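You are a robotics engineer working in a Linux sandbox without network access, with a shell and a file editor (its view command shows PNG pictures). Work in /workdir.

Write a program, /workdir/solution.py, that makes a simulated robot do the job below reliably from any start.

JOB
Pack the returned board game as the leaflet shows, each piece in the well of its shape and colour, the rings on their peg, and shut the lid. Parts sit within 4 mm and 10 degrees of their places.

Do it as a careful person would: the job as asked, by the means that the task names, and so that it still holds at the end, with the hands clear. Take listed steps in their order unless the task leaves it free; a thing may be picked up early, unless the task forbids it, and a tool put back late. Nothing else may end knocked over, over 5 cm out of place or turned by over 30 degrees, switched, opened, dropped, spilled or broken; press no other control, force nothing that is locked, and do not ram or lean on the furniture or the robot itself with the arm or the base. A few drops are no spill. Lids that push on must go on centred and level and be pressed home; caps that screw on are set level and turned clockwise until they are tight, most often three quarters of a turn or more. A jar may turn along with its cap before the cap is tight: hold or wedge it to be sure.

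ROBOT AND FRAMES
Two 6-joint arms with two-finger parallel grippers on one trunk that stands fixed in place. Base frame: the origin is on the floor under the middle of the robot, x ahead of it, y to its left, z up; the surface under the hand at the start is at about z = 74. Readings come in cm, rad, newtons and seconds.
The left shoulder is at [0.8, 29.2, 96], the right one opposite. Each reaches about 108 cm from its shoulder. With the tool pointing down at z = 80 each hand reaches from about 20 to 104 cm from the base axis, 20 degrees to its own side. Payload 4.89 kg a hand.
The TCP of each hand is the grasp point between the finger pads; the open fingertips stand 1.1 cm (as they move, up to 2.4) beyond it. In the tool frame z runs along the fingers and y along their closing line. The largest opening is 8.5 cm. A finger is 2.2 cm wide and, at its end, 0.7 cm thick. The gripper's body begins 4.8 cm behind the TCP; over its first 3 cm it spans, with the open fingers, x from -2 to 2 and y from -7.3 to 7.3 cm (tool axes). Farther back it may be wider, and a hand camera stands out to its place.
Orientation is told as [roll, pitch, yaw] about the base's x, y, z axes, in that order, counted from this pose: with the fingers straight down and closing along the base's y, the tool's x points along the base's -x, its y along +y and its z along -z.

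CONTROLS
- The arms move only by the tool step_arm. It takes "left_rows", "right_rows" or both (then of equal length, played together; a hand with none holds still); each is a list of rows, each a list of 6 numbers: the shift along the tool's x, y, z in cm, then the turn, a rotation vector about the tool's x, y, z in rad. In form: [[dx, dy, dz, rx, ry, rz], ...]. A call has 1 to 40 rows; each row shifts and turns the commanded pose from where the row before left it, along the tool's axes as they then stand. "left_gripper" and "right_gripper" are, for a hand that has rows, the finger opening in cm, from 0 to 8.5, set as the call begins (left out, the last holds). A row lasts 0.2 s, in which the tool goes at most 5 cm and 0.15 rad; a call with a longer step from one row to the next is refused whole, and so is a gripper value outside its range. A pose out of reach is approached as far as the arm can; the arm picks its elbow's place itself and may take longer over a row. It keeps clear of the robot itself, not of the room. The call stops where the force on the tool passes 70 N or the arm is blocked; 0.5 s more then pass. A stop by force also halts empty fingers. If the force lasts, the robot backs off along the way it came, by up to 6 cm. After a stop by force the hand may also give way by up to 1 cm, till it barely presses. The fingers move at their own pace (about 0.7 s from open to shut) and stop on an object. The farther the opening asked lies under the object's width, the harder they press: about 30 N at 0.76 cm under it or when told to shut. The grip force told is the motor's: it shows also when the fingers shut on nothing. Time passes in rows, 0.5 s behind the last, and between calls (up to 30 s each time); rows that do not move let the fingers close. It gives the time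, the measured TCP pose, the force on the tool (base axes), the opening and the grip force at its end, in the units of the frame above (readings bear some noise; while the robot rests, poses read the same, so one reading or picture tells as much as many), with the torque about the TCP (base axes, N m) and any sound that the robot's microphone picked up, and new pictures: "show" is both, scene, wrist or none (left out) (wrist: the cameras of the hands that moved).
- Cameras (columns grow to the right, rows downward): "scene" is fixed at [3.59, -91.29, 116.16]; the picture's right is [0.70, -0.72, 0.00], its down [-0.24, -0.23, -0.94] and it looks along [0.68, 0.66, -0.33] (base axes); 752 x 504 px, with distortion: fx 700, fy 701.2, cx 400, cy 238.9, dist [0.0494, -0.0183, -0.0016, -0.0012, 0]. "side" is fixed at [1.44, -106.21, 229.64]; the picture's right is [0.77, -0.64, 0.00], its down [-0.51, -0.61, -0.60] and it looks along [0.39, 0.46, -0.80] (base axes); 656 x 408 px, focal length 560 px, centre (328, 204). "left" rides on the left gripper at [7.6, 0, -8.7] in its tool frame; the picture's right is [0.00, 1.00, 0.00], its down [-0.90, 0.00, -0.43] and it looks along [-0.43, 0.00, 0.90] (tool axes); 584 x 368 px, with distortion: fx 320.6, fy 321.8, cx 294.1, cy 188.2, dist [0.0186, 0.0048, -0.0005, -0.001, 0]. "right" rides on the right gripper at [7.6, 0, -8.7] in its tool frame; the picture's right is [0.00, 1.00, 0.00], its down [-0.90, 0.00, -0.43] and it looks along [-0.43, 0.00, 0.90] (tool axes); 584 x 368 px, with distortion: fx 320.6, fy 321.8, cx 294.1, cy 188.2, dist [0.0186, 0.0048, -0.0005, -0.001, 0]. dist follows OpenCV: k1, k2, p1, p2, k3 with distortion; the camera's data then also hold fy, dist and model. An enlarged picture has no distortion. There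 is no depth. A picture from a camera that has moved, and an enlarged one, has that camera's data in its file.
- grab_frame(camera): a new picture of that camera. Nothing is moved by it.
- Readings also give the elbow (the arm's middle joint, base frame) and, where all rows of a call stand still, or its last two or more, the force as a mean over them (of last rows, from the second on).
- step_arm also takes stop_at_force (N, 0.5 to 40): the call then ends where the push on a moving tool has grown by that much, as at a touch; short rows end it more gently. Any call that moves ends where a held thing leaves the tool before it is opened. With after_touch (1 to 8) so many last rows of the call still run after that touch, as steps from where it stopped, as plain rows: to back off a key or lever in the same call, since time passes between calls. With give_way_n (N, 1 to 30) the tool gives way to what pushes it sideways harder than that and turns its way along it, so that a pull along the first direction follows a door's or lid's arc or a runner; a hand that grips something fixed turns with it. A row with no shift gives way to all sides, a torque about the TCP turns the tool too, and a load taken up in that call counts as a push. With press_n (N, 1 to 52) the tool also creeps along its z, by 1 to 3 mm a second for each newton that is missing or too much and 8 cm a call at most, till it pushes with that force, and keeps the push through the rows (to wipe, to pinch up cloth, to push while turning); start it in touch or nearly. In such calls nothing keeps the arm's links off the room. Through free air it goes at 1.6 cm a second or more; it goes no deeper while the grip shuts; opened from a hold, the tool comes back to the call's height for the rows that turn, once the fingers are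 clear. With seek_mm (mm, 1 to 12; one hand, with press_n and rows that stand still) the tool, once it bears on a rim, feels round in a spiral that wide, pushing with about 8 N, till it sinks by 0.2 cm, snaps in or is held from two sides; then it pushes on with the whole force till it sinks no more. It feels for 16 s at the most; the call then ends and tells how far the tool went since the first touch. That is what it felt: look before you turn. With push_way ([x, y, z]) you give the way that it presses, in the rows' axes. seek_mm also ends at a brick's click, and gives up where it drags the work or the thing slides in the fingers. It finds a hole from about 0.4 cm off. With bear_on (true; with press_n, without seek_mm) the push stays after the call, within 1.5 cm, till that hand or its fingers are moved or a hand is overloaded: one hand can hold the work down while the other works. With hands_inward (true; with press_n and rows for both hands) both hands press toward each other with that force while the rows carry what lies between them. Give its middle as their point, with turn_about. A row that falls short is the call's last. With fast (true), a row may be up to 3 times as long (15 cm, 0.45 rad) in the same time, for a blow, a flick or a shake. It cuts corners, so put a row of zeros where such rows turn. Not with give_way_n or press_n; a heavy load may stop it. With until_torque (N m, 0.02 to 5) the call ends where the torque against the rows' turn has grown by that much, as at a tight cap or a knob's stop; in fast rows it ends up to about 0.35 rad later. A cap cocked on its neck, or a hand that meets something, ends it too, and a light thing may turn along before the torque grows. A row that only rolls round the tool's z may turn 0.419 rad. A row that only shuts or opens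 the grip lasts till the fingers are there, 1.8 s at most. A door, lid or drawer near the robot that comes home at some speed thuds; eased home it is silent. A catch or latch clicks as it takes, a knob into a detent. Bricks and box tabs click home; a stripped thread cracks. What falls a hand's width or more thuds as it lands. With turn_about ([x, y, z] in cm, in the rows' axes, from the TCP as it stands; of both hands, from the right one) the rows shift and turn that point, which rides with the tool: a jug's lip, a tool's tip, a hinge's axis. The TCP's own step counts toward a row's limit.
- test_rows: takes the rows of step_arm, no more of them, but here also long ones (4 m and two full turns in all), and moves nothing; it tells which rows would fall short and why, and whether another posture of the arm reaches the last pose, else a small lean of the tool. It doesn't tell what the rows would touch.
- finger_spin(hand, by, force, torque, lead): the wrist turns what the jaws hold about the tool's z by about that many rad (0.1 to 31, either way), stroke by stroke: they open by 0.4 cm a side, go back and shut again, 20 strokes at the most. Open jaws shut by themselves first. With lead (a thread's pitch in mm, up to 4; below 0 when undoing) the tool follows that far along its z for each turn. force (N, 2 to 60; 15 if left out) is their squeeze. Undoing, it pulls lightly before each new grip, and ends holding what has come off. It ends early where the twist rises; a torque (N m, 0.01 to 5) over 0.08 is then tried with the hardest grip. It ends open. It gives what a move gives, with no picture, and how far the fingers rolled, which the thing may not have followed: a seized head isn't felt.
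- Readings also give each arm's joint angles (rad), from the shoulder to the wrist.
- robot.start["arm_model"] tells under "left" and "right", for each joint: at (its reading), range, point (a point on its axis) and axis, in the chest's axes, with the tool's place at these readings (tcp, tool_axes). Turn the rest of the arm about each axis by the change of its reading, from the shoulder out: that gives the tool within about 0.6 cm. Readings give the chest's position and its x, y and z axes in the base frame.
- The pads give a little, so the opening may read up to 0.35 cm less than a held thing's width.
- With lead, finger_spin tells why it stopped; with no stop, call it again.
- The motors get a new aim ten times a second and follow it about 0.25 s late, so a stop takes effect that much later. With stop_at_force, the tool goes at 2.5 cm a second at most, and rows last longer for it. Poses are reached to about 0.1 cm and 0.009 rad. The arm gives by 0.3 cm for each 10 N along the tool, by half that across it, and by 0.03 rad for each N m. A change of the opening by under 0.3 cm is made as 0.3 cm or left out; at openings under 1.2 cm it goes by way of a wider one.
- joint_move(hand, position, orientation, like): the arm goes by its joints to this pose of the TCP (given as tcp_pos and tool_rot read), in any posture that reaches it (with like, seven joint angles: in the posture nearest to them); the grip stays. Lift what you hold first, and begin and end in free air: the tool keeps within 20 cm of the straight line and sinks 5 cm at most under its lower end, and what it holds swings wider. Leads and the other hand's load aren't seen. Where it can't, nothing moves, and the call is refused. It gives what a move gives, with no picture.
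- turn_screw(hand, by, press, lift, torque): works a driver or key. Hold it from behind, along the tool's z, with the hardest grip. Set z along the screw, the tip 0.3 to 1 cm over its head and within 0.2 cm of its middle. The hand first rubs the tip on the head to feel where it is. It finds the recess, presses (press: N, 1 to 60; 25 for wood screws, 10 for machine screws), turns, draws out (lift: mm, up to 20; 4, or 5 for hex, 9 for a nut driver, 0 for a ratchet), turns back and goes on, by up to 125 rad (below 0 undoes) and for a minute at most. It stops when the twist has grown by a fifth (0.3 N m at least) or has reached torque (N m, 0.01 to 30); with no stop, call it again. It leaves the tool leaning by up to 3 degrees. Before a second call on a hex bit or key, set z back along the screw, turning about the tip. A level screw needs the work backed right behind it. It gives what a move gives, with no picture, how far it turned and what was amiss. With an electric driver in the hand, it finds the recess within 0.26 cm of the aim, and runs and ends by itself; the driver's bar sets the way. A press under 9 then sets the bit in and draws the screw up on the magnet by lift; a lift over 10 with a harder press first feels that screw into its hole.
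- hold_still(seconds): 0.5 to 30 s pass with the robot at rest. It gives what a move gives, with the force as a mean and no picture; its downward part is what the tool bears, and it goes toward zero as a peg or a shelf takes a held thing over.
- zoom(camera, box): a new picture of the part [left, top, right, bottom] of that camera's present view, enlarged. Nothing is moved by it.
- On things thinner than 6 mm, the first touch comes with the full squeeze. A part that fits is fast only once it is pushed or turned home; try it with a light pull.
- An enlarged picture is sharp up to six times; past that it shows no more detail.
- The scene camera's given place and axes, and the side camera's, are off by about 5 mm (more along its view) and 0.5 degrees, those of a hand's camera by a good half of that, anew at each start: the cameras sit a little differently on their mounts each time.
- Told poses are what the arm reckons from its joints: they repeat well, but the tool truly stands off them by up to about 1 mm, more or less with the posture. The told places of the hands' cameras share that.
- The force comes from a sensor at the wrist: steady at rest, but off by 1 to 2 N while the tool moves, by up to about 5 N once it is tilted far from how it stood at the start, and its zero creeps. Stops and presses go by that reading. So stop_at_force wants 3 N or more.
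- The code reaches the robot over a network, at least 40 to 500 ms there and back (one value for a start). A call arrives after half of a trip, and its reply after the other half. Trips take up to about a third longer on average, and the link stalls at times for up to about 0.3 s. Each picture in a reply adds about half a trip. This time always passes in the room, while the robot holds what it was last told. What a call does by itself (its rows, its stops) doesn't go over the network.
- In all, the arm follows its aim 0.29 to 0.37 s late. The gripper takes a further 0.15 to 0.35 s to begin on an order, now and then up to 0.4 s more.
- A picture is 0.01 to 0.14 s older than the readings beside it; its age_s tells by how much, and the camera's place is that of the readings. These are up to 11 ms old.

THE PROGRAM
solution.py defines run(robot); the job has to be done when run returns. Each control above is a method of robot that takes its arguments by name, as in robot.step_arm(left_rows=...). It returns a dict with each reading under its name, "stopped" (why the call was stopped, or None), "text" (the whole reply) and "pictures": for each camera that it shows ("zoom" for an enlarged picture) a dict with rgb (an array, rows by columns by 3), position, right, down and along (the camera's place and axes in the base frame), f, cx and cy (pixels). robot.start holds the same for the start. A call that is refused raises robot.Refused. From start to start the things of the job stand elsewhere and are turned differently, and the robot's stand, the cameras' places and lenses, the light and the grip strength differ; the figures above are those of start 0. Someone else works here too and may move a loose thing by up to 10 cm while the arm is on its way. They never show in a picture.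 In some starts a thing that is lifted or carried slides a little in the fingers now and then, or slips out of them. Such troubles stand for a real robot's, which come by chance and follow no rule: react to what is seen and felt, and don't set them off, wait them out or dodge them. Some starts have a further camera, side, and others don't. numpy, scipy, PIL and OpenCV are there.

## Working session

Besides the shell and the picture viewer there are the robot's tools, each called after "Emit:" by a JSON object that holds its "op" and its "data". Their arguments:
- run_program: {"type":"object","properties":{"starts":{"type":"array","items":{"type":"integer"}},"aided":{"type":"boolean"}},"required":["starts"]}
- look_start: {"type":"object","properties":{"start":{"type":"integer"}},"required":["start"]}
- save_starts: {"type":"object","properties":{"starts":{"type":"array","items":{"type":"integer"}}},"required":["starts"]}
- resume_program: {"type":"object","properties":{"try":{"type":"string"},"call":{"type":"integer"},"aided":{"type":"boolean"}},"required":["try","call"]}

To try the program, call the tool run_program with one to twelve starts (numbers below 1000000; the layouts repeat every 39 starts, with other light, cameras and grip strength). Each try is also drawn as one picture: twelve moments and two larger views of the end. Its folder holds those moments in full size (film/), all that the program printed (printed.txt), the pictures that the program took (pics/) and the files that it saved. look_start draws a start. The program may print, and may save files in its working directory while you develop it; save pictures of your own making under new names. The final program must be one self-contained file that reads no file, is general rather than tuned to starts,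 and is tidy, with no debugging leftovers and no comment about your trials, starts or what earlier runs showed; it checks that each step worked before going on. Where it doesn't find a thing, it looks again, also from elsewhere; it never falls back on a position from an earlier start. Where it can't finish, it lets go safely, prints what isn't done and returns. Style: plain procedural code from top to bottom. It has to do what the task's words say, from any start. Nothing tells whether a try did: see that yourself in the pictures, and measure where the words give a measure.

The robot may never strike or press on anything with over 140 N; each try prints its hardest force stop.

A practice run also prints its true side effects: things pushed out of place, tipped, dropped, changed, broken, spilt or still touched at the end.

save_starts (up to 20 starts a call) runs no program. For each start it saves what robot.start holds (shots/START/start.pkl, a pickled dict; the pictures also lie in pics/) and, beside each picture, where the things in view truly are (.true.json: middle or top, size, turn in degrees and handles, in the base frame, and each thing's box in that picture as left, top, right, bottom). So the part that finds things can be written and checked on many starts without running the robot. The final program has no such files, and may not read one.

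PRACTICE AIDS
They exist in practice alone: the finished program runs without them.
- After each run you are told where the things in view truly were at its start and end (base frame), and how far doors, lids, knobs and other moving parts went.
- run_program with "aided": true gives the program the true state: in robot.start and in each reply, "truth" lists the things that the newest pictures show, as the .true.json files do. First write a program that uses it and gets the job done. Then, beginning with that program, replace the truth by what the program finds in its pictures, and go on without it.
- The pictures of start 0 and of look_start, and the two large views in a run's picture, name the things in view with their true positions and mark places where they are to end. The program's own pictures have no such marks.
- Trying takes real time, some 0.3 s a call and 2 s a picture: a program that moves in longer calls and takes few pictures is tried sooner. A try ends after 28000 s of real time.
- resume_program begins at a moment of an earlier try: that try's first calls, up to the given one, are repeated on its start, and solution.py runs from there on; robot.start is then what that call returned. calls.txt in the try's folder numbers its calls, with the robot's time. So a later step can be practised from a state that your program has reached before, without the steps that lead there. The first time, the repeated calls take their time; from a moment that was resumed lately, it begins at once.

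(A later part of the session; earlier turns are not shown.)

```bash
cd /workdir && cat src/p1.py src/p2.py src/p3.py
```

```text
"""Pack the board game in the leaflet's order and shut the lid.

Lengths are in cm. A pose is a 4 x 4 matrix. The case's frame lies in the middle of its underside,
with x along the hinge and y toward it; a piece's frame lies in the middle of its foot.
"""
import functools
import itertools

import cv2
import numpy as np
from numpy.linalg import inv, norm
from scipy.ndimage import uniform_filter
from scipy.sparse.csgraph import dijkstra
from scipy.spatial import ConvexHull
from scipy.spatial.transform import Rotation

# ---------------------------------------------------------------- geometry

HANDS = ("left", "right")
UP = np.array([0.0, 0.0, 1.0])
TABLE = 74.0


def pose(place=(0, 0, 0), turn=(0, 0, 0)):
    T = np.eye(4)
    T[:3, :3] = Rotation.from_rotvec(turn).as_matrix()
    T[:3, 3] = place
    return T


def frame(y, z, place):
    T = np.eye(4)
    T[:3] = np.stack([np.cross(y, z), y, z, place], 1)
    return T


def shifted(T, by):
    return pose(by) @ T


def apply(T, points):
    return np.asarray(points, float) @ T[:3, :3].T + T[:3, 3]


def unit(v):
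    return v / np.maximum(norm(v, axis=-1, keepdims=True), 1e-9)


def wrap(angle, period=2 * np.pi):
    return (angle + period / 2) % period - period / 2


def yaw_of(T):
    return np.arctan2(T[1, 0], T[0, 0])


def turn_of(T):
    return Rotation.from_matrix(T[:3, :3]).as_rotvec()


def apart(A, B):
    """The distance and the angle between two poses."""
    return norm(A[:3, 3] - B[:3, 3]), norm(turn_of(inv(A) @ B))


def grid(*axes):
    return np.stack(np.meshgrid(*axes, indexing="ij"), -1).reshape(-1, len(axes)).astype(float)


def polygon(corners, radius):
    t = np.arange(corners) * 2 * np.pi / corners
    return radius * np.stack([np.cos(t), np.sin(t)], 1)


def rectangle(length, width):
    return np.array([[-1, -1], [1, -1], [1, 1], [-1, 1]]) * [length / 2, width / 2]


def grown(outline, by):
    side = unit(np.roll(outline, -1, 0) - outline) @ [[0, -1], [1, 0]]
    last = np.roll(side, 1, 0)
    return outline + by * (side + last) / (1 + (side * last).sum(1))[:, None]


def prism(outline, *levels):
    return np.array([[x, y, z] for z in levels for x, y in outline], float)


def lathe(*profile):
    return np.vstack([prism(polygon(24, r), z) for r, z in profile])


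def solid(corners):
    """A convex body, as its corners and its bounding planes. A big one also has planes across its edges."""
    hull = ConvexHull(corners)
    corners, planes = hull.points[hull.vertices], np.unique(hull.equations.round(5), axis=0)
    if np.ptp(corners, axis=0).max() > 20:
        ways = unit(np.delete(grid(*[(-1, 0, 1)] * 3), 13, 0))
        planes = np.vstack([planes, np.c_[ways, -(corners @ ways.T).max(0)]])
    return {"corners": corners, "planes": planes}


def placed(body, T):
    normals = body["planes"][:, :3] @ T[:3, :3].T
    return {"corners": apply(T, body["corners"]), "planes": np.c_[normals, body["planes"][:, 3] - normals @ T[:3, 3]]}


def outside(body, points):
    """How far the points lie outside the body, at least; below zero inside it."""
    return (points @ body["planes"][:, :3].T + body["planes"][:, 3]).max(-1)


def hidden(eye, points, bodies, slack=0.0):
    """Which points lie behind one of the bodies, each grown by slack, as seen from the eye."""
    rays = points - eye
    ways = unit(rays)
    result = np.zeros(len(points), bool)
    for body in bodies:
        middle = body["corners"].mean(0) - eye
        radius = norm(body["corners"] - eye - middle, axis=1).max() + 2 * abs(slack)
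        near = np.flatnonzero(middle @ middle - (ways @ middle) ** 2 < radius ** 2)
        if len(near):
            rate = rays[near] @ body["planes"][:, :3].T
            rate = np.where(abs(rate) < 1e-9, 1e-9, rate)
            cut = (slack - body["planes"][:, :3] @ eye - body["planes"][:, 3]) / rate
            enter = np.where(rate < 0, cut, 0).max(1)
            result[near] |= enter < np.where(rate > 0, cut, 1).min(1).clip(max=1)
    return result


def edges_of(corners, step):
    """Points along a convex body's edges. A row holds the point, the edge's way and both faces' normals."""
    hull = ConvexHull(corners)
    rows = []
    for i, triangle in enumerate(hull.simplices):
        for k, j in enumerate(hull.neighbors[i]):
            first, second = hull.equations[[i, j], :3]
            if j > i and first @ second < 0.9999:
                a, b = hull.points[np.delete(triangle, k)]
                count = max(1, int(norm(b - a) / step))
                rows += [np.r_[a + (b - a) * (n + 1) / (count + 1), unit(b - a), first, second] for n in range(count)]
    return np.array(rows)


def skin_of(corners, patch=0.15):
    """Points on a convex body's surface, one for each patch of this area. A row holds the point and the normal."""
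    hull = ConvexHull(corners)
    a, b, c = triangles = hull.points[hull.simplices.T]
    faces = np.searchsorted(np.cumsum(norm(np.cross(b - a, c - a), axis=1) / 2), np.arange(patch / 2, hull.area, patch))
    shares = np.random.default_rng(0).dirichlet([1, 1, 1], len(faces)).T
    return np.c_[(triangles[:, faces] * shares[..., None]).sum(0), hull.equations[faces, :3]]


def line_of(outline, level, step):
    """Points along a level outline. A row holds the point and the line's way."""
    rows = []
    for a, b in zip(outline, np.roll(outline, -1, 0)):
        count = max(1, int(norm(b - a) / step))
        rows += [np.r_[a + (b - a) * (n + 1) / (count + 1), level, unit(b - a), 0] for n in range(count)]
    return np.array(rows)


# ---------------------------------------------------------------- the game

def shape(outline, hulls, group, pinches, endwise=(), bevel=0.0, coloured=(), bare=None, lines=(), tumbles=(),
          rods=(), sure=0.68):
    """A kind of piece, made of convex hulls and thin rods. It looks the same after each turn of its group.

    A pinch is the bearing of the closing line in degrees, the width, the point to take the piece by, how far
    below that point the pads reach, and a cost. Endwise are pinches from foot to top: a width and a point.
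    Coloured are the parts that may show as one patch of its colour, and bare is the space in which it has none.
    Lines are drawn on its top. Tumbles are the rolls, in degrees, by which it may come to lie.
    Sure is the share of its edges that must show in its well for it to count as seen there.
    """
    corners, bodies = np.vstack(hulls), [solid(hull) for hull in [*hulls, *rods]]
    middle = UP * corners[:, 2].max() / 2
    turns = [pose(middle, turn) @ pose(-middle) for turn in Rotation.create_group(group).as_rotvec()]
    skin = np.vstack([skin_of(hull) for hull in [*hulls, *rods]])
    skin = skin[np.min([outside(body, skin[:, :3] + 0.05 * skin[:, 3:]) for body in bodies], 0) > 0]
    return {"outline": outline, "bodies": bodies, "whole": solid(corners), "middle": middle, "turns": turns,
            "ways": sum(T[2, 2] > 0.9 for T in turns), "edges": np.vstack([edges_of(hull, 0.3) for hull in hulls]),
            "fine edges": np.vstack([edges_of(hull, 0.3) for hull in [*hulls, *rods]]),
            "skin": skin, "bare": np.zeros(len(skin), bool) if bare is None else outside(solid(bare), skin[:, :3]) < 0,
            "pinches": [(pose(turn=np.radians(bearing) * UP)[:3, 0], *more) for bearing, *more in pinches]
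            + [(UP, width, point, 0.6, 3) for width, point in endwise],
            "bevel": bevel, "coloured": [corners, *coloured], "lines": lines, "tumbles": tumbles, "sure": sure}


PACK, DIE, ISLAND, TIMER = rectangle(6.4, 1.6), rectangle(1.9, 1.9), polygon(6, 2.1), polygon(6, 1.4)
BOAT = np.array([[-2.6, -1], [0.9, -1], [2.6, 0], [0.9, 1], [-2.6, 1]])
CABIN = rectangle(1.7, 1.2) - [1.15, 0]
SHAPES = {
    "die": shape(DIE, [prism(DIE, 0, 1.9)], "O",
                 [(a, 2.59 if a % 90 else 1.9, (0, 0, 1.6), 0.62, 3 if a % 90 else 0) for a in range(0, 180, 45)],
                 bevel=0.12, coloured=[prism(DIE, 1.9)], sure=0.85),
    "card pack": shape(PACK, [prism(PACK, 0, 4.3)], "C2",
                       [(90, 1.6, (x, 0, 3.4), 1.1, abs(x) / 3) for x in (0, -1.8, 1.8)]
                       + [(0, 6.4, (0, 0, 3.4), 1.1, 1.5)], endwise=[(4.3, (x, 0, 2.15)) for x in (0, -1.8, 1.8)],
                       bevel=0.07, coloured=[prism(PACK, 2.5, 4.3)], bare=prism(rectangle(6.38, 2), 0.01, 1.2),
                       tumbles=[90]),
    "boat": shape(BOAT, [prism(BOAT, 0, 1.8), prism(CABIN, 1.8, 2.6)], "C1",
                  [(90, 2.0, (-0.6, 0, 1.55), 0.6, 0), (0, 5.1, (0, 0, 1.55), 0.6, 3)],
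                  endwise=[(1.8, (1.0, 0, 0.9)), (2.6, (-1.15, 0, 1.3))],
                  bevel=0.1, coloured=[prism(BOAT, 0, 1.8)], bare=prism(BOAT, 1.81, 3), tumbles=[90, -90, 180]),
    "sand timer": shape(TIMER, [prism(TIMER, 0, 0.5), prism(TIMER, 3.9, 4.4)], "D6",
                        [(a, 2.42, (0, 0, 3.9), 1.2, 0) for a in (30, 90, 150)], endwise=[(4.4, (0, 0, 2.2))],
                        bevel=0.05, coloured=[prism(TIMER, 4.2, 4.4)], bare=prism(TIMER, 0.49, 3.91), tumbles=[90],
                        rods=[prism(polygon(8, 0.12) + corner, 0.5, 3.9) for corner in polygon(6, 1.17)], sure=0.55),
    "ring": shape(polygon(24, 1.75), [lathe((1.0, 0), (1.76, 0.24), (1.76, 0.74), (1.0, 1.0))], "D24",
                  [(a, 3.5, (0, 0, 0.55), 0.37, 0) for a in range(0, 180, 15)], endwise=[(1.0, (0, 0, 0.5))],
                  bare=prism(polygon(12, 0.68), -1, 2), lines=line_of(polygon(24, 0.68), 0.95, 1)),
    "island": shape(ISLAND, [prism(ISLAND, 0, 1.8)], "C6",
                    [(a, 3.64 if a % 60 else 4.17, (0, 0, 1.55), 0.6, 0 if a % 60 else 3) for a in range(0, 180, 30)],
                    endwise=[(1.8, (0, 0, 0.9))], bevel=0.1, bare=prism(polygon(12, 1.1), 1, 2),
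                    lines=line_of(polygon(24, 1.1), 1.8, 1), tumbles=[90, 180]),
    "beacon": shape(polygon(12, 1.2), [lathe((1.15, 0), (1.15, 1.95), (0.92, 2.85)), lathe((0.96, 3.45), (0.05, 4.2))],
                    "C24", [(a, 2.3, (0, 0, 1.7), 0.72, 0) for a in range(0, 180, 15)], endwise=[(4.2, (0, 0, 2.1))],
                    tumbles=[90]),
}

FLOOR, RIM, WALL, PEG_TOP = 0.6, 1.4, 2.7, 4.4
PEG = np.array([11.6, 4.0])
FLEET = ("red", "blue", "green", "yellow")
PLACES = [{"kind": kind, "colour": colour, "pose": pose(place)} for kind, colour, place in (
    [("die", "white", (x, -7.2, FLOOR)) for x in (5.8, 11.5)]
    + [("card pack", colour, (x, -7.2, FLOOR)) for colour, x in (("purple", -11.0), ("teal", -2.2))]
    + [("boat", colour, (7.7 * n - 11.53, -2.2, FLOOR)) for n, colour in enumerate(FLEET)]
    + [("sand timer", "black", (6.4, 2.8, FLOOR))]
    + [("ring", "orange", (*PEG, FLOOR + n)) for n in range(3)]
    + [("island", "green", (x, 2.8, FLOOR)) for x in (-11.8, -5.2, 1.4)]
    + [("beacon", colour, (6.0 * n - 11.8, 7.6, FLOOR)) for n, colour in enumerate(FLEET)])]
WELLS = [(place["colour"], SHAPES[place["kind"]]["outline"] + place["pose"][:2, 3])
         for place in PLACES if place["kind"] != "ring"]

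OUTER, INNER = rectangle(33.2, 22.2), rectangle(32.1, 21.1)
WALLS = [solid(prism([OUTER[n - 1], OUTER[n], INNER[n], INNER[n - 1]], 0, WALL)) for n in range(4)]
POST = solid(prism(polygon(12, 0.6) + PEG, FLOOR, PEG_TOP))
TRAY = [solid(prism(OUTER, 0, FLOOR))] + [solid(prism(grown(outline, 0.45), FLOOR, RIM)) for _, outline in WELLS]

HINGE = pose((0, 11.4, WALL))
LID_TOP = 3.5
LID = prism(OUTER - [0, 11.4], 0, LID_TOP)
LID_BODIES = [solid(LID), solid(prism(rectangle(3.8, 1.4) - [0, 23.1], 0.7, 1.3))]

# The leaflet's stand, from the middle of its foot, and the stack of boxes; both with some room round them.
LEAFLET = solid([[x, y, z] for x, z in ((-1.5, 0), (14, 28), (19, 28), (19, 0)) for y in (-22.5, 22.5)])
STACK = solid(prism(rectangle(24, 30.5), 0, 11.5))

state = {}


def lid_pose(angle):
    return state["case"] @ HINGE @ pose(turn=(-angle, 0, 0))


def body_of(piece):
    return placed(SHAPES[piece["kind"]]["whole"], piece["pose"])


def upright(T):
    return T[2, 2] > 0.9


def standing(piece):
    """Whether the piece stands upright on the table."""
    return piece["pose"][2, 2] > 0.999 and abs(piece["pose"][2, 3] - TABLE) < 0.05


def foot(piece, T):
    """The height of the piece's lowest point in this pose."""
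    return apply(T, SHAPES[piece["kind"]]["whole"]["corners"])[:, 2].min()


def middle_of(piece):
    return apply(piece["pose"], SHAPES[piece["kind"]]["middle"])


def over_case(points, beyond=0.0):
    return (abs(apply(inv(state["case"]), points)[..., :2]) < OUTER[2] + beyond).all(-1)


def lid_bodies():
    return [placed(body, lid_pose(state["lid"])) for body in LID_BODIES]


def case_bodies(parts):
    return [placed(body, state["case"]) for body in parts]


def things(without=None):
    """What stands on the table, apart from the case's tray and lid."""
    return (state["scenery"] + case_bodies(WALLS + [POST])
            + [body_of(piece) for piece in state["pieces"] if piece is not without])


# ---------------------------------------------------------------- the arms

TOOL_DOWN = np.diag([-1.0, 1.0, -1.0])
EYE = pose((7.6, 0, -8.7), (0, -0.444, 0)) @ pose(turn=(0, 0, np.pi / 2))
WIDEST = 8.5
CARRY = TABLE + 6.3
LINK_RADII = np.repeat([6.8, 5.0, 5.6, 6.7, 6.3, 6.0, 5.0, 4.7], [7, 9, 1, 1, 1, 1, 1, 8])
BALL = unit(np.delete(grid(*[(-1, 0, 1)] * 3), 13, 0)) * 1.1


def other(hand):
    return HANDS[hand == "left"]


def side(hand):
    return 1 if hand == "left" else -1


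def tip(opening):
    """How far the fingertips stand beyond the TCP."""
    return np.sqrt(5.749 ** 2 - (opening / 2 - 0.55) ** 2) - 3.3


@functools.lru_cache(None)
def gripper(opening):
    """The gripper as convex bodies in the tool's frame, and as balls (middle, radius) that cover it."""
    y, z, span = opening / 2, tip(opening), 6.1 + 0.145 * opening
    finger = [(y, z), (y + 0.7, z), (y + 1.3, z - 0.6), (y + 1.3, z - 3.9), (y, z - 3.9)]
    link = [(y, z - 3.9), (y + 1.6, z - 3.9), (y + 3.2, z - 5), (span, -5), (span, -8.5), (3.7, -10), (y, -10)]
    hulls = [np.array([(x, way * a, b) for x in (-half, half) for a, b in profile])
             for profile, half in ((finger, 1.1), (link, 1.9)) for way in (-1, 1)]
    skins = [np.vstack([hull, edges_of(hull, step)[:, :3]]) for hull, step in zip(hulls, (0.6, 0.6, 1.5, 1.5))]
    balls = [np.c_[skin, np.full(len(skin), radius)] for skin, radius in zip(skins, (0, 0, 0.2, 0.2))]
    balls += [grid([0], [-2, 0, 2], [-7], [2.5]), grid([0], [0], [-9.5, -12.5, -15.5], [4.3]),
              grid([-4], [0], [-9.5, -11.5], [2.4]), grid([5.5, 8.2], [0], [-9.7, -11], [2.4])]
    return [solid(hull) for hull in hulls], np.vstack(balls)


def links(hand, tools):
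    """For each tool pose, the middles of balls along the arm, the play left to its reach, and its bearing."""
    base = np.array([6, 42 * side(hand), 96])
    z = tools[:, :3, 2]
    wrist = tools[:, :3, 3] - 24.2 * z
    dx, dy, _ = (wrist - base).T
    bearing = np.arctan2(dy, dx) + side(hand) * np.arcsin(13.4 / np.hypot(dx, dy).clip(14))
    out = np.stack([np.cos(bearing), np.sin(bearing), 0 * bearing], 1)
    inward = side(hand) * np.cross(out, UP)
    axis = unit(np.cross(inward, z)) * side(hand)
    second = wrist - 10 * axis
    first = second - 13.4 * inward
    reach = norm(first - base, axis=1)
    rise = np.arcsin((first - base)[:, 2] / reach) + np.arccos(((reach ** 2 + 269.6) / (85 * reach)).clip(-1, 1))
    elbow = base + 42.5 * (np.cos(rise)[:, None] * out + np.sin(rise)[:, None] * UP)
    spans = ((base + 13.8 * inward, elbow + 13.8 * inward, 7), (elbow, first, 11), (first - 2 * inward, second, 4),
             (second - 2 * axis, wrist, 4), (wrist - 2 * z, wrist + 5 * z, 3))
    roll = np.arccos((-tools[:, :3, 0] * axis).sum(1).clip(-1, 1))
    play = np.min([81 - reach, reach - 28, 20 * (2.9 - roll), 30 * (0.86 - abs((z * inward).sum(1))),
                   30 * (-z[:, 2] - 0.3)], 0)
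    return np.concatenate([np.linspace(a, b, n, axis=1) for a, b, n in spans], 1), play, bearing


def arm_bodies(hand, T, opening):
    middles = links(hand, T[None])[0][0]
    balls = np.split(middles[:, None] + LINK_RADII[:, None, None] * BALL, [7, 18, 22, 26])
    housing = gripper(opening)[1]
    housing = housing[housing[:, 3] > 1]
    balls.append(apply(T, housing[:, None, :3] + housing[:, None, 3:] * BALL))
    return [solid(ball.reshape(-1, 3)) for ball in balls] + [placed(body, T) for body in gripper(opening)[0]]


def clearance(hand, tools, opening, bodies, load=()):
    """For each tool pose, the least gap (2 at most) to the table, to the bodies and to the end of the arm's reach."""
    middles, play, _ = links(hand, tools)
    gaps = play.clip(max=2)
    live = np.flatnonzero(play > -2)
    balls = np.vstack([gripper(opening)[1]] + [np.r_[point, 0] for point in load])
    points = balls[:, :3] @ tools[live, :3, :3].transpose(0, 2, 1) + tools[live, None, :3, 3]
    points = np.concatenate([points, middles[live]], 1)
    radii = np.r_[balls[:, 3], LINK_RADII]
    gaps[live] = gaps[live].clip(max=(points[..., 2] - radii - TABLE).min(1))
    owner, radii, points = np.repeat(live, len(radii)), np.tile(radii, len(live)), points.reshape(-1, 3).T
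    for body in sorted(bodies, key=lambda body: -body["corners"][:, 2].max()):
        low, high = body["corners"].min(0) - 2, body["corners"].max(0) + 2
        keep = points[2] - radii < high[2]
        if not keep.all():
            owner, radii, points = owner[keep], radii[keep], points[:, keep]
        near = np.flatnonzero(abs(points[1] - (low + high)[1] / 2) < (high - low)[1] / 2 + radii)
        near = near[abs(points[0, near] - (low + high)[0] / 2) < (high - low)[0] / 2 + radii[near]]
        np.minimum.at(gaps, owner[near], outside(body, points[:, near].T) - radii[near])
    return gaps


def tools_at(stances):
    """Tool poses from stances. A stance is the place, the lean about x and y, and the yaw."""
    stances = np.atleast_2d(stances)
    turns = Rotation.from_rotvec(stances[:, 3:] * [1, 1, 0]) * Rotation.from_rotvec(stances[:, 3:] * UP)
    tools = np.tile(np.eye(4), (len(stances), 1, 1))
    tools[:, :3, :3], tools[:, :3, 3] = turns.as_matrix() @ TOOL_DOWN, stances[:, :3]
    return tools


def stances_of(hand, tools):
    """The stances of tool poses, with the yaw counted the way round that the wrist can go."""
    z = tools[:, :3, 2]
    leans = unit(np.cross(z, UP)) * np.arccos(-z[:, 2:].clip(-1, 1))
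    flat = Rotation.from_rotvec(-leans).as_matrix() @ tools[:, :3, :3] @ TOOL_DOWN
    bearing = links(hand, tools)[2]
    return np.c_[tools[:, :3, 3], leans[:, :2], bearing + wrap(np.arctan2(flat[:, 1, 0], flat[:, 0, 0]) - bearing)]


def span(a, b):
    """The length of the way between stances, with turns counted at the gripper's radius."""
    return norm((b - a) * [1, 1, 1, 25, 25, 10], axis=-1)


@functools.lru_cache(None)
def home(hand):
    return tools_at([40, 52 * side(hand), 106, 0, 0, 0.4 * side(hand)])[0]


def tool(hand):
    reading = state["reading"]
    T = pose(reading[hand + "_tcp_pos"])
    T[:3, :3] = Rotation.from_euler("xyz", reading[hand + "_tool_rot"]).as_matrix() @ TOOL_DOWN
    return T


def opening_of(hand):
    return round(float(np.clip(state["reading"][hand + "_opening"], 0, WIDEST)), 1)


def station(hand):
    """Where this hand stays while the other works: at home, unless it holds the lid."""
    return state["lid holders"].get(hand, home(hand))


def obstacles(hand, without=None):
    """All that this arm must keep off."""
    return things(without) + case_bodies(TRAY) + lid_bodies() + arm_bodies(other(hand), station(other(hand)), WIDEST)


def play_rows(hand, tools, opening=None, **options):
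    """Take the tool through these poses, a row each. Tells whether it went all the way."""
    if opening is not None:
        options[hand + "_gripper"] = float(np.clip(opening, 0, WIDEST))
    for first in range(0, len(tools), 40):
        poses = [tool(hand), *tools[first:first + 40]]
        steps = [inv(a) @ b for a, b in zip(poses, poses[1:])]
        options[hand + "_rows"] = [np.r_[step[:3, 3], turn_of(step)].round(5).tolist() for step in steps]
        state["reading"] = state["robot"].step_arm(**options)
        if state["load"][hand]:
            state["load"][hand]["pose"] = tool(hand) @ inv(state["load"][hand]["grasp"])
        if state["reading"]["stopped"] or "leant on" in state["reading"]["text"]:
            return False
    return True


def glide(hand, goal, pace=3.5, **options):
    """A straight move that starts and ends softly; pace is the longest row."""
    a, b = stances_of(hand, np.array([tool(hand), goal]))
    rows = int(1.6 * max(norm(b[:3] - a[:3]) / pace, norm(b[3:] - a[3:]) / 0.12)) + 2
    shares = np.r_[(1 - np.cos(np.arange(1, rows + 1) * np.pi / rows)) / 2, 1]
    return play_rows(hand, tools_at(a + shares[:, None] * (b - a)), **options)


def set_fingers(hand, opening):
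    play_rows(hand, [tool(hand)] * 5, opening)


def risk(stances):
    """How much worse than a low carry over the bare table it is to lose a load here."""
    places = stances[..., :3]
    return (1 + 0.1 * (places[..., 2] - CARRY - 3).clip(0) + 2 * over_case(places)
            + 3 * (outside(state["top"], places) + 3).clip(0, 5))


def route(hand, start, goal, opening, bodies, load=()):
    """Tool poses that lead clear of the bodies to the goal, by a safe way for a load; None if none are found."""
    ends = np.array([start, goal])
    gaps = clearance(hand, ends, opening, bodies, load) - 0.15
    if gaps[1] < -0.6:
        return None

    def free(stances):
        eased = np.minimum(gaps[0] + 0.05 * (1 - 3 * min(gaps[0], 0)) * span(a, stances), gaps[1] + 0.05 * span(b, stances))
        return clearance(hand, tools_at(stances), opening, bodies, load) > eased.clip(max=0.8)

    nodes = a, b = stances_of(hand, ends)
    dice = np.random.default_rng(0)
    for count in (0, 45, 70):
        if count:
            more = a + dice.choice([0, 0.25, 0.5, 0.75, 1], (400, 1)) * (b - a)
            more += dice.random((400, 1)) * dice.normal(size=more.shape) * [20, 20, 0, 0.3, 0.3, 0.4]
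            more[:, 2] += 30 * (dice.random(400) * 1.5 - 0.5).clip(0) ** 1.5
            more = np.vstack([[end + [0, 0, rise, 0, 0, 0] for end in (a, b) for rise in (4, 12, 20, 26)], more])
            more = more[(more[:, 0] > 36) & (more[:, 2] < 118) & (more[:, 1] * side(hand) > -45)]
            nodes = np.vstack([nodes, more[free(more)][:count]])
        i, j = np.triu_indices(len(nodes), 1)
        for share in (0.5, 0.25, 0.75):
            keep = free(nodes[i] + share * (nodes[j] - nodes[i])) if len(i) else []
            i, j = i[keep], j[keep]
        costs = np.full((len(nodes),) * 2, np.inf)
        costs[i, j] = costs[j, i] = 3 + span(nodes[i], nodes[j]) * (
            risk(np.linspace(nodes[i], nodes[j], 7)).mean(0) if len(load) else 1)
        passed = set()
        for _ in range(150):
            before = dijkstra(costs, indices=1, return_predecessors=True)[1]
            if before[0] < 0:
                break
            chain = [0]
            while chain[-1] != 1:
                chain.append(before[chain[-1]])
            for i, j in set(zip(chain, chain[1:])) - passed:
                if not free(np.linspace(nodes[i], nodes[j], int(span(nodes[i], nodes[j]) / 1.2) + 2)).all():
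                    costs[i, j] = costs[j, i] = np.inf
                    break
                passed.add((i, j))
            else:
                return list(tools_at(nodes[chain[1:]]))
    return None


def go(hand, goal, opening=None):
    """Go to the goal round all obstacles, with the other arm out of the way. Tells whether it got there."""
    mate = other(hand)
    if apart(tool(mate), station(mate))[0] > 2 and not travel(
            mate, home(mate), things() + case_bodies(TRAY) + lid_bodies() + arm_bodies(hand, tool(hand), WIDEST)):
        return False
    return travel(hand, goal, obstacles(hand, state["load"][hand]), opening)


def travel(hand, goal, bodies, opening=None):
    width, load = max(opening_of(hand), round(opening or 0, 1)), state["load"][hand]
    corners = apply(inv(tool(hand)), body_of(load)["corners"]) if load else ()
    way = route(hand, tool(hand), goal, width, bodies, corners)
    return way is not None and all(glide(hand, T, opening=opening) for T in way) and apart(tool(hand), goal)[0] < 1
```

```bash
cd /workdir && cat src/p4a.py
```

```text
# ---------------------------------------------------------------- pictures

# The range of hue, and the least purity where the colour is light and where it is dark.
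HUES = {"red": (-25, 12, 0.3, 0.35), "orange": (12, 37, 0.36, 0.55), "yellow": (37, 68, 0.39, 0.62),
        "green": (85, 151, 0.22, 0.25), "teal": (149, 203, 0.22, 0.25), "blue": (203, 243, 0.3, 0.3),
        "purple": (248, 310, 0.22, 0.22)}


def view_of(picture, hand):
    """A picture of a hand's camera, with the parts of the robot that may hide things in it."""
    told = pose(picture["position"])
    told[:3, :3] = Rotation.from_matrix(np.transpose([picture[axis] for axis in ("right", "down", "along")])).as_matrix()
    screens = [placed(body, tool(hand)) for body in gripper(opening_of(hand))[0]]
    return {"hand": hand, "lens": picture, "told": told, "size": np.array(picture["rgb"].shape[1::-1]),
            "rgb": cv2.GaussianBlur(picture["rgb"].astype(np.float32), (0, 0), 0.8),
            "screens": screens + arm_bodies(other(hand), tool(other(hand)), WIDEST)[1:]}


def camera(view):
    return view["told"] @ state["mount"][view["hand"]]


def pixels(view, points):
    """Where points that are given in the camera's frame show in the picture."""
    lens = view["lens"]
    k1, k2, p1, p2, k3 = lens.get("dist", [0] * 5)
    depth = np.maximum(points[..., 2], 0.1)
    x, y = points[..., 0] / depth, points[..., 1] / depth
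    r = np.minimum(x * x + y * y, 3)
    gain = 1 + k1 * r + k2 * r ** 2 + k3 * r ** 3
    return np.stack([lens["cx"] + lens["f"] * (x * gain + 2 * p1 * x * y + p2 * (r + 2 * x * x)),
                     lens["cy"] + lens.get("fy", lens["f"]) * (y * gain + 2 * p2 * x * y + p1 * (r + 2 * y * y))], -1)


def project(view, points):
    return pixels(view, apply(inv(camera(view)), points))


def ground(view, spot, level):
    """The point at this height that a pixel shows."""
    lens = view["lens"]
    ray = np.array([0.0, 0.0, 1.0])
    for _ in range(4):
        ray[:2] += (spot - pixels(view, ray)) / lens["f"]
    eye, ray = camera(view)[:3, 3], camera(view)[:3, :3] @ ray
    return eye + ray * (level - eye[2]) / min(ray[2], -0.05)


def in_sight(view, points, bodies=(), border=4):
    spots, eye = project(view, points), camera(view)[:3, 3]
    seen = ((spots > border) & (spots < view["size"] - border)).all(1)
    seen[seen] = ~hidden(eye, points[seen], view["screens"], 0.12) & ~hidden(eye, points[seen], bodies)
    return seen


def sample(image, spots):
    spots = np.float32(spots)
    return cv2.remap(image, spots[..., 0], spots[..., 1], cv2.INTER_LINEAR, borderMode=cv2.BORDER_REPLICATE)


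def table_tint(views):
    """The colour that this camera gives to a grey as light as the table, which is beige."""
    points = grid(np.arange(58, 100), np.arange(-55, 50), [TABLE])
    rgb = np.vstack([sample(view["rgb"], project(view, points[in_sight(view, points)])[None])[0] for view in views])
    return np.median(rgb[rgb[:, 1] > np.percentile(rgb[:, 1], 45)], 0) / np.float32([1, 0.975, 0.83])


def disc(size):
    return cv2.getStructuringElement(cv2.MORPH_ELLIPSE, (size, size))


def colours(view):
    """A mask of the picture for each colour."""
    if "masks" not in view:
        rgb = view["rgb"] / state["tint"][view["hand"]]
        (hue, purity, light), white = cv2.split(cv2.cvtColor(rgb, cv2.COLOR_RGB2HSV)), rgb.min(2)
        masks = {name: ((hue - low) % 360 < high - low) & (purity > np.where(light > 0.8, pale, dark)) & (light > 0.08)
                 for name, (low, high, pale, dark) in HUES.items()}
        masks["table"] = (abs(hue - 52) < 25) & (purity > 0.1) & (purity < 0.47 - 0.13 * light) & (light > 0.12)
        masks["grey"] = (purity < 0.13) | (abs(hue - 52) < 35) & (purity < 0.3)
        masks["lit table"] = masks["table"] & (light > 0.72)
        light = light * (cv2.blur(np.float32(masks["table"]), (61, 61)) + 0.01) / (
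            cv2.blur(light * masks["table"], (61, 61)) + 0.01)
        masks["pale"] = (purity < 0.11) & (light > 0.7)
        masks["white"] = (purity < 0.13) & (light > 1.14)
        masks["black"] = (light < 0.78) & (purity < 0.25) & (0.92 * rgb[..., :2].max(2) < rgb[..., 2] + 0.005)
        masks["dark"] = masks["black"] | (light < 0.55)
        masks["light"] = masks["grey"] & (white > 1.3 * cv2.medianBlur(np.uint8(120 * white.clip(max=2)), 91) / 120 + 0.03)
        ridges = np.uint8(masks["grey"] & (cv2.morphologyEx(white, cv2.MORPH_TOPHAT, disc(7)) > 0.12))
        masks["posts"] = cv2.morphologyEx(ridges, cv2.MORPH_CLOSE, disc(15)) > 0
        view["masks"] = masks
    return view["masks"]


def edge_offsets(view, spots, normals, reach, signs):
    """How far along the normals the nearest strong edges lie, and how strong they are.

    A sign other than zero tells on which side the edge is lighter.
    """
    steps = np.arange(-reach - 1, reach + 1.01, 0.5)
    lines = spots[:, None] + steps[:, None] * normals[:, None]
    profile = sum(sample(view["rgb"], lines + aside * normals[:, None, ::-1] * [-1, 1]) for aside in (-1.5, 0, 1.5)) / 3
    change, steps = profile[:, 2:] - profile[:, :-2], steps[2:-2]
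    slope = np.where(signs[:, None] == 0, norm(change, axis=2), (change.sum(2) * signs[:, None] / 1.73).clip(0))
    before, here, after = slope[:, :-2], slope[:, 1:-1], slope[:, 2:]
    merit = np.where((here >= before) & (here > after), here * np.exp(-(steps / reach) ** 2), 0)
    best = np.arange(len(spots)), merit.argmax(1)
    shift = 0.25 * (before - after)[best] / np.minimum((before - 2 * here + after)[best], -1e-6)
    return steps[best[1]] + shift.clip(-0.5, 0.5), np.where(merit[best] > 0, here[best], 0)


def refine(views, T, marks, spread, reaches, axes=None, mount_spread=(0,) * 6):
    """Fit a body's pose to the edges in the views, and with mount_spread the camera's seat too.

    marks(view, pose) gives the visible edge points in the body's frame: point, way, sign and weight.
    The spreads tell how far the pose may be off along and about the axes; each reach is one round of search.
    Returns the pose, the seat's change and the share of the points that lie on an edge.
    """
    axes = T if axes is None else axes
    spread = np.r_[spread, mount_spread]
    free = np.flatnonzero(spread)
    x = np.zeros(12)

    def guess(x):
        return axes @ pose(x[:3], x[3:6]) @ inv(axes) @ T, pose(x[6:9], x[9:])

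    def misfit(x):
        body, seat = guess(x)
        return np.concatenate([((pixels(view, apply(inv(camera(view) @ seat) @ body, points)) - spots) * normals).sum(1)
                               for view, points, spots, normals, _ in matches])

    for reach in reaches:
        body, seat = guess(x)
        matches, count = [], 0
        for view in views:
            rows = marks(view, body)
            if len(rows) > 3:
                M = inv(camera(view) @ seat) @ body
                points = apply(M, rows[:, :3])
                spots = pixels(view, points)
                normals = unit(pixels(view, apply(M, rows[:, :3] + 0.01 * rows[:, 3:6])) - spots) @ [[0, 1], [-1, 0]]
                width = max(2, round(reach * view["lens"]["f"] / np.median(points[:, 2])))
                offsets, strength = edge_offsets(view, spots, normals, width, rows[:, 6])
                good = strength > 3
                matches.append((view, rows[good, :3], (spots + offsets[:, None] * normals)[good], normals[good],
                                rows[good, 7] * (strength[good] / 12).clip(max=1)))
                count += rows[:, 7].sum()
        weights = np.concatenate([[]] + [match[4] for match in matches])
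        if len(weights) < 8:
            return T, np.eye(4), 0.0
        errors = misfit(x)
        slopes = np.transpose([(misfit(x + 0.01 * spread * np.eye(12)[n]) - errors) / 0.01 for n in free])
        step = np.zeros(len(free))
        for scale in np.geomspace(width, max(0.6, width / 6), 6):
            weighted = slopes.T * weights / (1 + ((errors + slopes @ step) / scale) ** 2)
            step = -np.linalg.solve(weighted @ slopes + np.eye(len(free)), weighted @ errors + x[free] / spread[free])
        x[free] += step * spread[free]
    return *guess(x), np.sqrt(weights.clip(max=1))[abs(misfit(x)) < 1].sum() / count


def case_lines():
    """The case's edges: point, way, sign, how steeply the side below must face the eye, and which side it is."""
    lines = [(line_of(INNER, WALL, 1.2), 1, 0.05, -1), (line_of(OUTER, WALL, 1.2), 0, -99, 1),
             (line_of(polygon(24, 1.75) + PEG, FLOOR, 1), -1, -99, 1)]
    for _, outline in WELLS:
        lines += [(line_of(outline, FLOOR, 0.5), -1, -0.1, -1), (line_of(grown(outline, 0.2), RIM, 0.5), 1, 0.15, -1),
                  (line_of(grown(outline, 0.445), RIM, 0.5), -1, 0.15, 1)]
    rows = np.vstack([np.c_[line, np.tile(more, (len(line), 1))] for line, *more in lines])
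    return rows[rows[:, 1] < 11]


CASE_LINES = case_lines()


def case_marks(view, T):
    rows = CASE_LINES
    rays = apply(inv(T), camera(view)[:3, 3]) - rows[:, :3]
    facing = (np.cross(rows[:, 3:6], UP) * rays).sum(1) * rows[:, 8] / rays[:, 2]
    sharp = view["lens"]["f"] / norm(rays, axis=1) > 13
    rows = rows[(facing > rows[:, 7]) & (sharp | (rows[:, 2] != RIM))]
    points = apply(T, rows[:, :3] + 0.03 * UP)
    seen = in_sight(view, points, case_bodies(WALLS + [POST]) + lid_bodies(), 10)
    seen &= ~hidden(camera(view)[:3, 3], points, [body_of(piece) for piece in state["pieces"]], 0.25)
    return np.c_[rows[:, :7], np.ones(len(rows))][seen]


def lid_marks(view, T):
    rows = edges_of(LID, 1.2)
    rays = apply(inv(T), camera(view)[:3, 3]) - rows[:, :3]
    seen = np.maximum((rows[:, 6:9] * rays).sum(1), (rows[:, 9:] * rays).sum(1)) > 0
    seen &= (rows[:, 1] < -2) & in_sight(view, apply(T, rows[:, :3]), state["scenery"])
    return np.c_[rows[:, :6], np.zeros(len(rows)), np.ones(len(rows))][seen]


def piece_marks(kind, bodies):
    """The marks of a kind of piece that stands among these bodies: its outline, its creases and its print."""
    form = SHAPES[kind]

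    def marks(view, T):
        eye = apply(inv(T), camera(view)[:3, 3])
        points, ways, first, second = np.split(form["fine edges" if norm(eye) < 35 else "edges"], 4, 1)
        rays = unit(eye - points)
        a, b, bend = (first * rays).sum(1), (second * rays).sum(1), (first * second).sum(1)
        outline = a * b < 0
        across = unit(np.cross(ways, rays))
        across *= np.sign((across * (first + second)).sum(1))[:, None]
        across = np.where(outline[:, None], across, unit(first + second))
        rounded = points + form["bevel"] * (across - (first + second) / (1 + bend)[:, None])
        seen = (outline | (a > 0.1) & (b > 0.1) & (bend < 0.7)) & ~hidden(eye, points, form["bodies"], -0.03)
        rows = np.c_[rounded, ways, 0 * a, np.where(outline, 1, 0.3)][seen]
        if len(form["lines"]) and unit(eye - form["middle"])[2] > 0.6:
            rows = np.vstack([rows, np.c_[form["lines"], np.tile([0, 1], (len(form["lines"]), 1))]])
        return rows[in_sight(view, apply(T, rows[:, :3]), bodies)]

    return marks


def colour_maps(views, level, names, bodies=()):
    """A grid of points at this height, half a cm apart, and for each colour the share of views that show it there."""
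    xs, ys = np.meshgrid(np.arange(34, 140, 0.5), np.arange(-95, 80, 0.5))
    cells = np.stack([xs, ys, np.full(xs.shape, level)], -1)
    votes = {name: np.zeros(xs.shape, np.float32) for name in names}
    looks = np.full(xs.shape, 0.1, np.float32)
    for view in views:
        seen = in_sight(view, cells.reshape(-1, 3), bodies).reshape(xs.shape)
        spots = project(view, cells)
        looks += seen
        for name in votes:
            votes[name] += seen * sample(np.float32(colours(view)[name]), spots)
    return cells, {name: votes[name] / looks for name in votes}


def find_top(views):
    """The space above the table's top."""
    cells, shares = colour_maps(views, TABLE, ["lit table"], lid_bodies())
    mask = cv2.morphologyEx(np.uint8(shares["lit table"] > 0.6), cv2.MORPH_OPEN, np.ones((9, 9)))
    _, labels, parts, _ = cv2.connectedComponentsWithStats(mask)
    outline = np.vstack([cells[(labels > 0) & (parts[labels, cv2.CC_STAT_AREA] > 1600), :2],
                         apply(state["case"], prism(OUTER, 0))[:, :2]])
    (front, right), (_, left) = outline.min(0), outline.max(0)
    return solid(prism(rectangle(70, left - right) + [front + 35, (left + right) / 2], 0, 200))


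def find_print(views, level, patches, window, yaws, bodies=()):
    """How well, and where on the table, a flat pattern of coloured patches matches the views."""
    cells, shares = colour_maps(views, level, {name for name, _ in patches}, bodies)
    half = int(2 * norm(window, axis=1).max()) + 1

    def drawn(outlines, yaw):
        canvas = np.zeros((2 * half + 1,) * 2, np.float32)
        for outline in outlines:
            corners = 2 * outline @ pose(turn=yaw * UP)[:2, :2].T + half
            cv2.fillConvexPoly(canvas, np.int32(16 * corners), 1, cv2.LINE_8, 4)
        return canvas

    results = []
    for yaw in yaws:
        match = 0
        for name in shares:
            inside = drawn([outline for colour, outline in patches if colour == name], yaw)
            rest = drawn([window], yaw) * (1 - inside)
            kernel = inside / inside.sum() - rest / rest.sum()
            match = match + cv2.filter2D(shares[name], -1, kernel, borderType=cv2.BORDER_CONSTANT)
        best = cells.reshape(-1, 3)[match.argmax()]
        results.append((match.max() / len(shares), pose((*best[:2], TABLE), yaw * UP)))
    return max(results, key=lambda result: result[0])


ON_TABLE = (1, 1, 0, 0, 0, 0.3)
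IN_WELL = np.array([0.15, 0.15, 0.15, 0.06, 0.06, 0.08])


def find_case(views):
    """Find the case by its wells' colours. Tells how well they match."""
    patches = [(colour, outline) for colour, outline in WELLS if colour not in ("white", "black")]
    match, state["case"] = find_print(views, TABLE + 1, patches, INNER, np.radians(np.arange(0, 360, 4)))
    state["case"] = refine(views, state["case"], case_marks, ON_TABLE, (1.2, 0.8, 0.5, 0.3))[0]
    return match


def measure_lid(views, angles):
    """The angle at which the lid's edges fit the views best, and the share of them that fit."""
    fits = [refine(views, lid_pose(angle), lid_marks, (0, 0, 0, 0.1, 0, 0), (1.5, 0.7, 0.4)) for angle in angles]
    T, _, support = max(fits, key=lambda fit: fit[2])
    return -turn_of(inv(lid_pose(0)) @ T)[0], support


def find_scenery(views):
    """The leaflet by its white foot, and the stack of boxes by the print on top."""
    foot = [("pale", rectangle(2.5, 42) + [1.25, 0])]
    top = [("teal", rectangle(20, 6) + [0, 10.3]), ("teal", rectangle(20, 4) - [0, 11.3]),
           ("green", rectangle(18.4, 6.4) - [0, 5.8])]
    found = []
    for body, level, patches, window in ((LEAFLET, 0, foot, rectangle(6.5, 52) - [0.75, 0]),
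                                         (STACK, 10, top, rectangle(26, 33))):
        match, T = find_print(views, TABLE + level, patches, window, np.radians(np.arange(-30, 31, 2)),
                              lid_bodies() + case_bodies(WALLS + TRAY[:1]))
        if match > 0.35:
            found.append(placed(body, T))
    return found


def calibrate(hand, views):
    """Find how this hand's camera truly sits, from its views of the case."""
    case, seat, support = refine(views, state["case"], case_marks, ON_TABLE, (0.8, 0.5, 0.3, 0.2, 0.15),
                                 mount_spread=(0.1, 0.1, 0.1, 0.002, 0.002, 0.002))
    if support > 0.4:
        state["case"], state["mount"][hand] = case, state["mount"][hand] @ seat
    return support


def rest_poses(kind, fallen):
    """The ways in which a piece can lie on a level surface, round the origin."""
    form = SHAPES[kind]
    poses = []
    for roll in (0, *form["tumbles"]) if fallen else (0,):
        T, ways = pose(turn=(np.radians(roll), 0, 0)), 1 if roll % 180 else form["ways"]
        T = shifted(T, -apply(T, form["middle"]) * [1, 1, 0] - UP * apply(T, form["whole"]["corners"])[:, 2].min())
        poses += [pose(turn=yaw * UP) @ T for yaw in np.arange(0, 2 * np.pi / ways - 0.01, np.pi / 12)]
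    return poses


def outline_of(view, corners):
    return cv2.convexHull(np.float32(project(view, corners)))


def painted(view, bodies):
    """A mask of the picture where these bodies show."""
    mask = np.zeros(view["rgb"].shape[:2], np.uint8)
    for body in bodies:
        if apply(inv(camera(view)), body["corners"])[:, 2].min() > 0.5:
            corners = np.int32(outline_of(view, body["corners"]).clip(-9999, 9999))
            cv2.fillConvexPoly(mask, corners, 1)
            cv2.polylines(mask, [corners], True, 1, 3)
    return mask > 0


def overlap(a, b):
    shared = cv2.intersectConvexConvex(a, b)[0]
    return shared / max(cv2.contourArea(a) + cv2.contourArea(b) - shared, 1)


def match_blob(view, blob, kind, fallen):
    """The pose in which this kind of piece explains a patch of colour best, and how well."""
    form = SHAPES[kind]
    moments = cv2.moments(blob)
    centre = np.array([moments["m10"], moments["m01"]]) / moments["m00"]
    trials = []
    for T, coloured in itertools.product(rest_poses(kind, fallen), form["coloured"]):
        height = apply(T, coloured).mean(0)[2]
        start = ground(view, centre, TABLE + height)
        T = shifted(T, start - UP * height)
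        own = cv2.moments(outline_of(view, apply(T, coloured)))
        if not 0.5 < moments["m00"] / max(own["m00"], 1) < 1.8:
            continue
        T = shifted(T, start - ground(view, np.array([own["m10"], own["m01"]]) / own["m00"], TABLE + height))
        trials.append((overlap(blob, outline_of(view, apply(T, coloured))), T, coloured))
    best = 0, None
    for fit, T, coloured in sorted(trials, key=lambda trial: -trial[0])[:4 if form["ways"] < 4 or fallen else 2]:
        if fit > 0.55:
            T, _, support = refine([view], T, piece_marks(kind, lid_bodies() + case_bodies(WALLS)),
                                   (0.3, 0.3, 0, 0, 0, 0.15), (0.5, 0.3, 0.2), pose(apply(T, form["middle"])))
            fit = support * overlap(blob, outline_of(view, apply(T, coloured))) * (1 if upright(T) else 0.8)
            best = max(best, (fit, T), key=lambda pair: pair[0])
    return best


def sightings(view, colour, fallen=False):
    """The loose pieces of this colour that the view shows."""
    eye = camera(view)[:3, 3]
    alike = view["screens"][:4] + (case_bodies(WALLS) + lid_bodies() if colour in ("orange", "black") else [])
    mask = np.uint8(colours(view)[colour] & ~painted(view, alike))
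    gap = int(0.8 * view["lens"]["f"] / (eye[2] - TABLE)) | 1
    mask = cv2.morphologyEx(mask, cv2.MORPH_OPEN, np.ones((2, 2)))
    mask = cv2.morphologyEx(mask, cv2.MORPH_CLOSE, disc(gap))
    found = []
    for contour in cv2.findContours(mask, cv2.RETR_EXTERNAL, cv2.CHAIN_APPROX_SIMPLE)[0]:
        blob = np.float32(cv2.convexHull(contour))
        spot = ground(view, blob[:, 0].mean(0), TABLE + 1)
        scale = view["lens"]["f"] / norm(spot - eye)
        if (scale < 4 or not 1.5 < cv2.contourArea(blob) / scale ** 2 < 45
                or hidden(eye, spot[None], state["scenery"] + lid_bodies(), -1.5)[0] or over_case(spot)):
            continue
        around = blob[:, 0] + unit(blob[:, 0] - blob[:, 0].mean(0)) * 0.7 * scale
        if sample(np.float32(colours(view)["table"]), around[None]).mean() < 0.4:
            continue
        kinds = sorted({place["kind"] for place in PLACES if place["colour"] == colour})
        (score, T), kind = max(((match_blob(view, blob, kind, fallen), kind) for kind in kinds),
                               key=lambda pair: pair[0][0])
        if score > 0.38:
            found.append({"kind": kind, "colour": colour, "pose": T, "score": score, "place": None, "scale": scale})
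    return found
```

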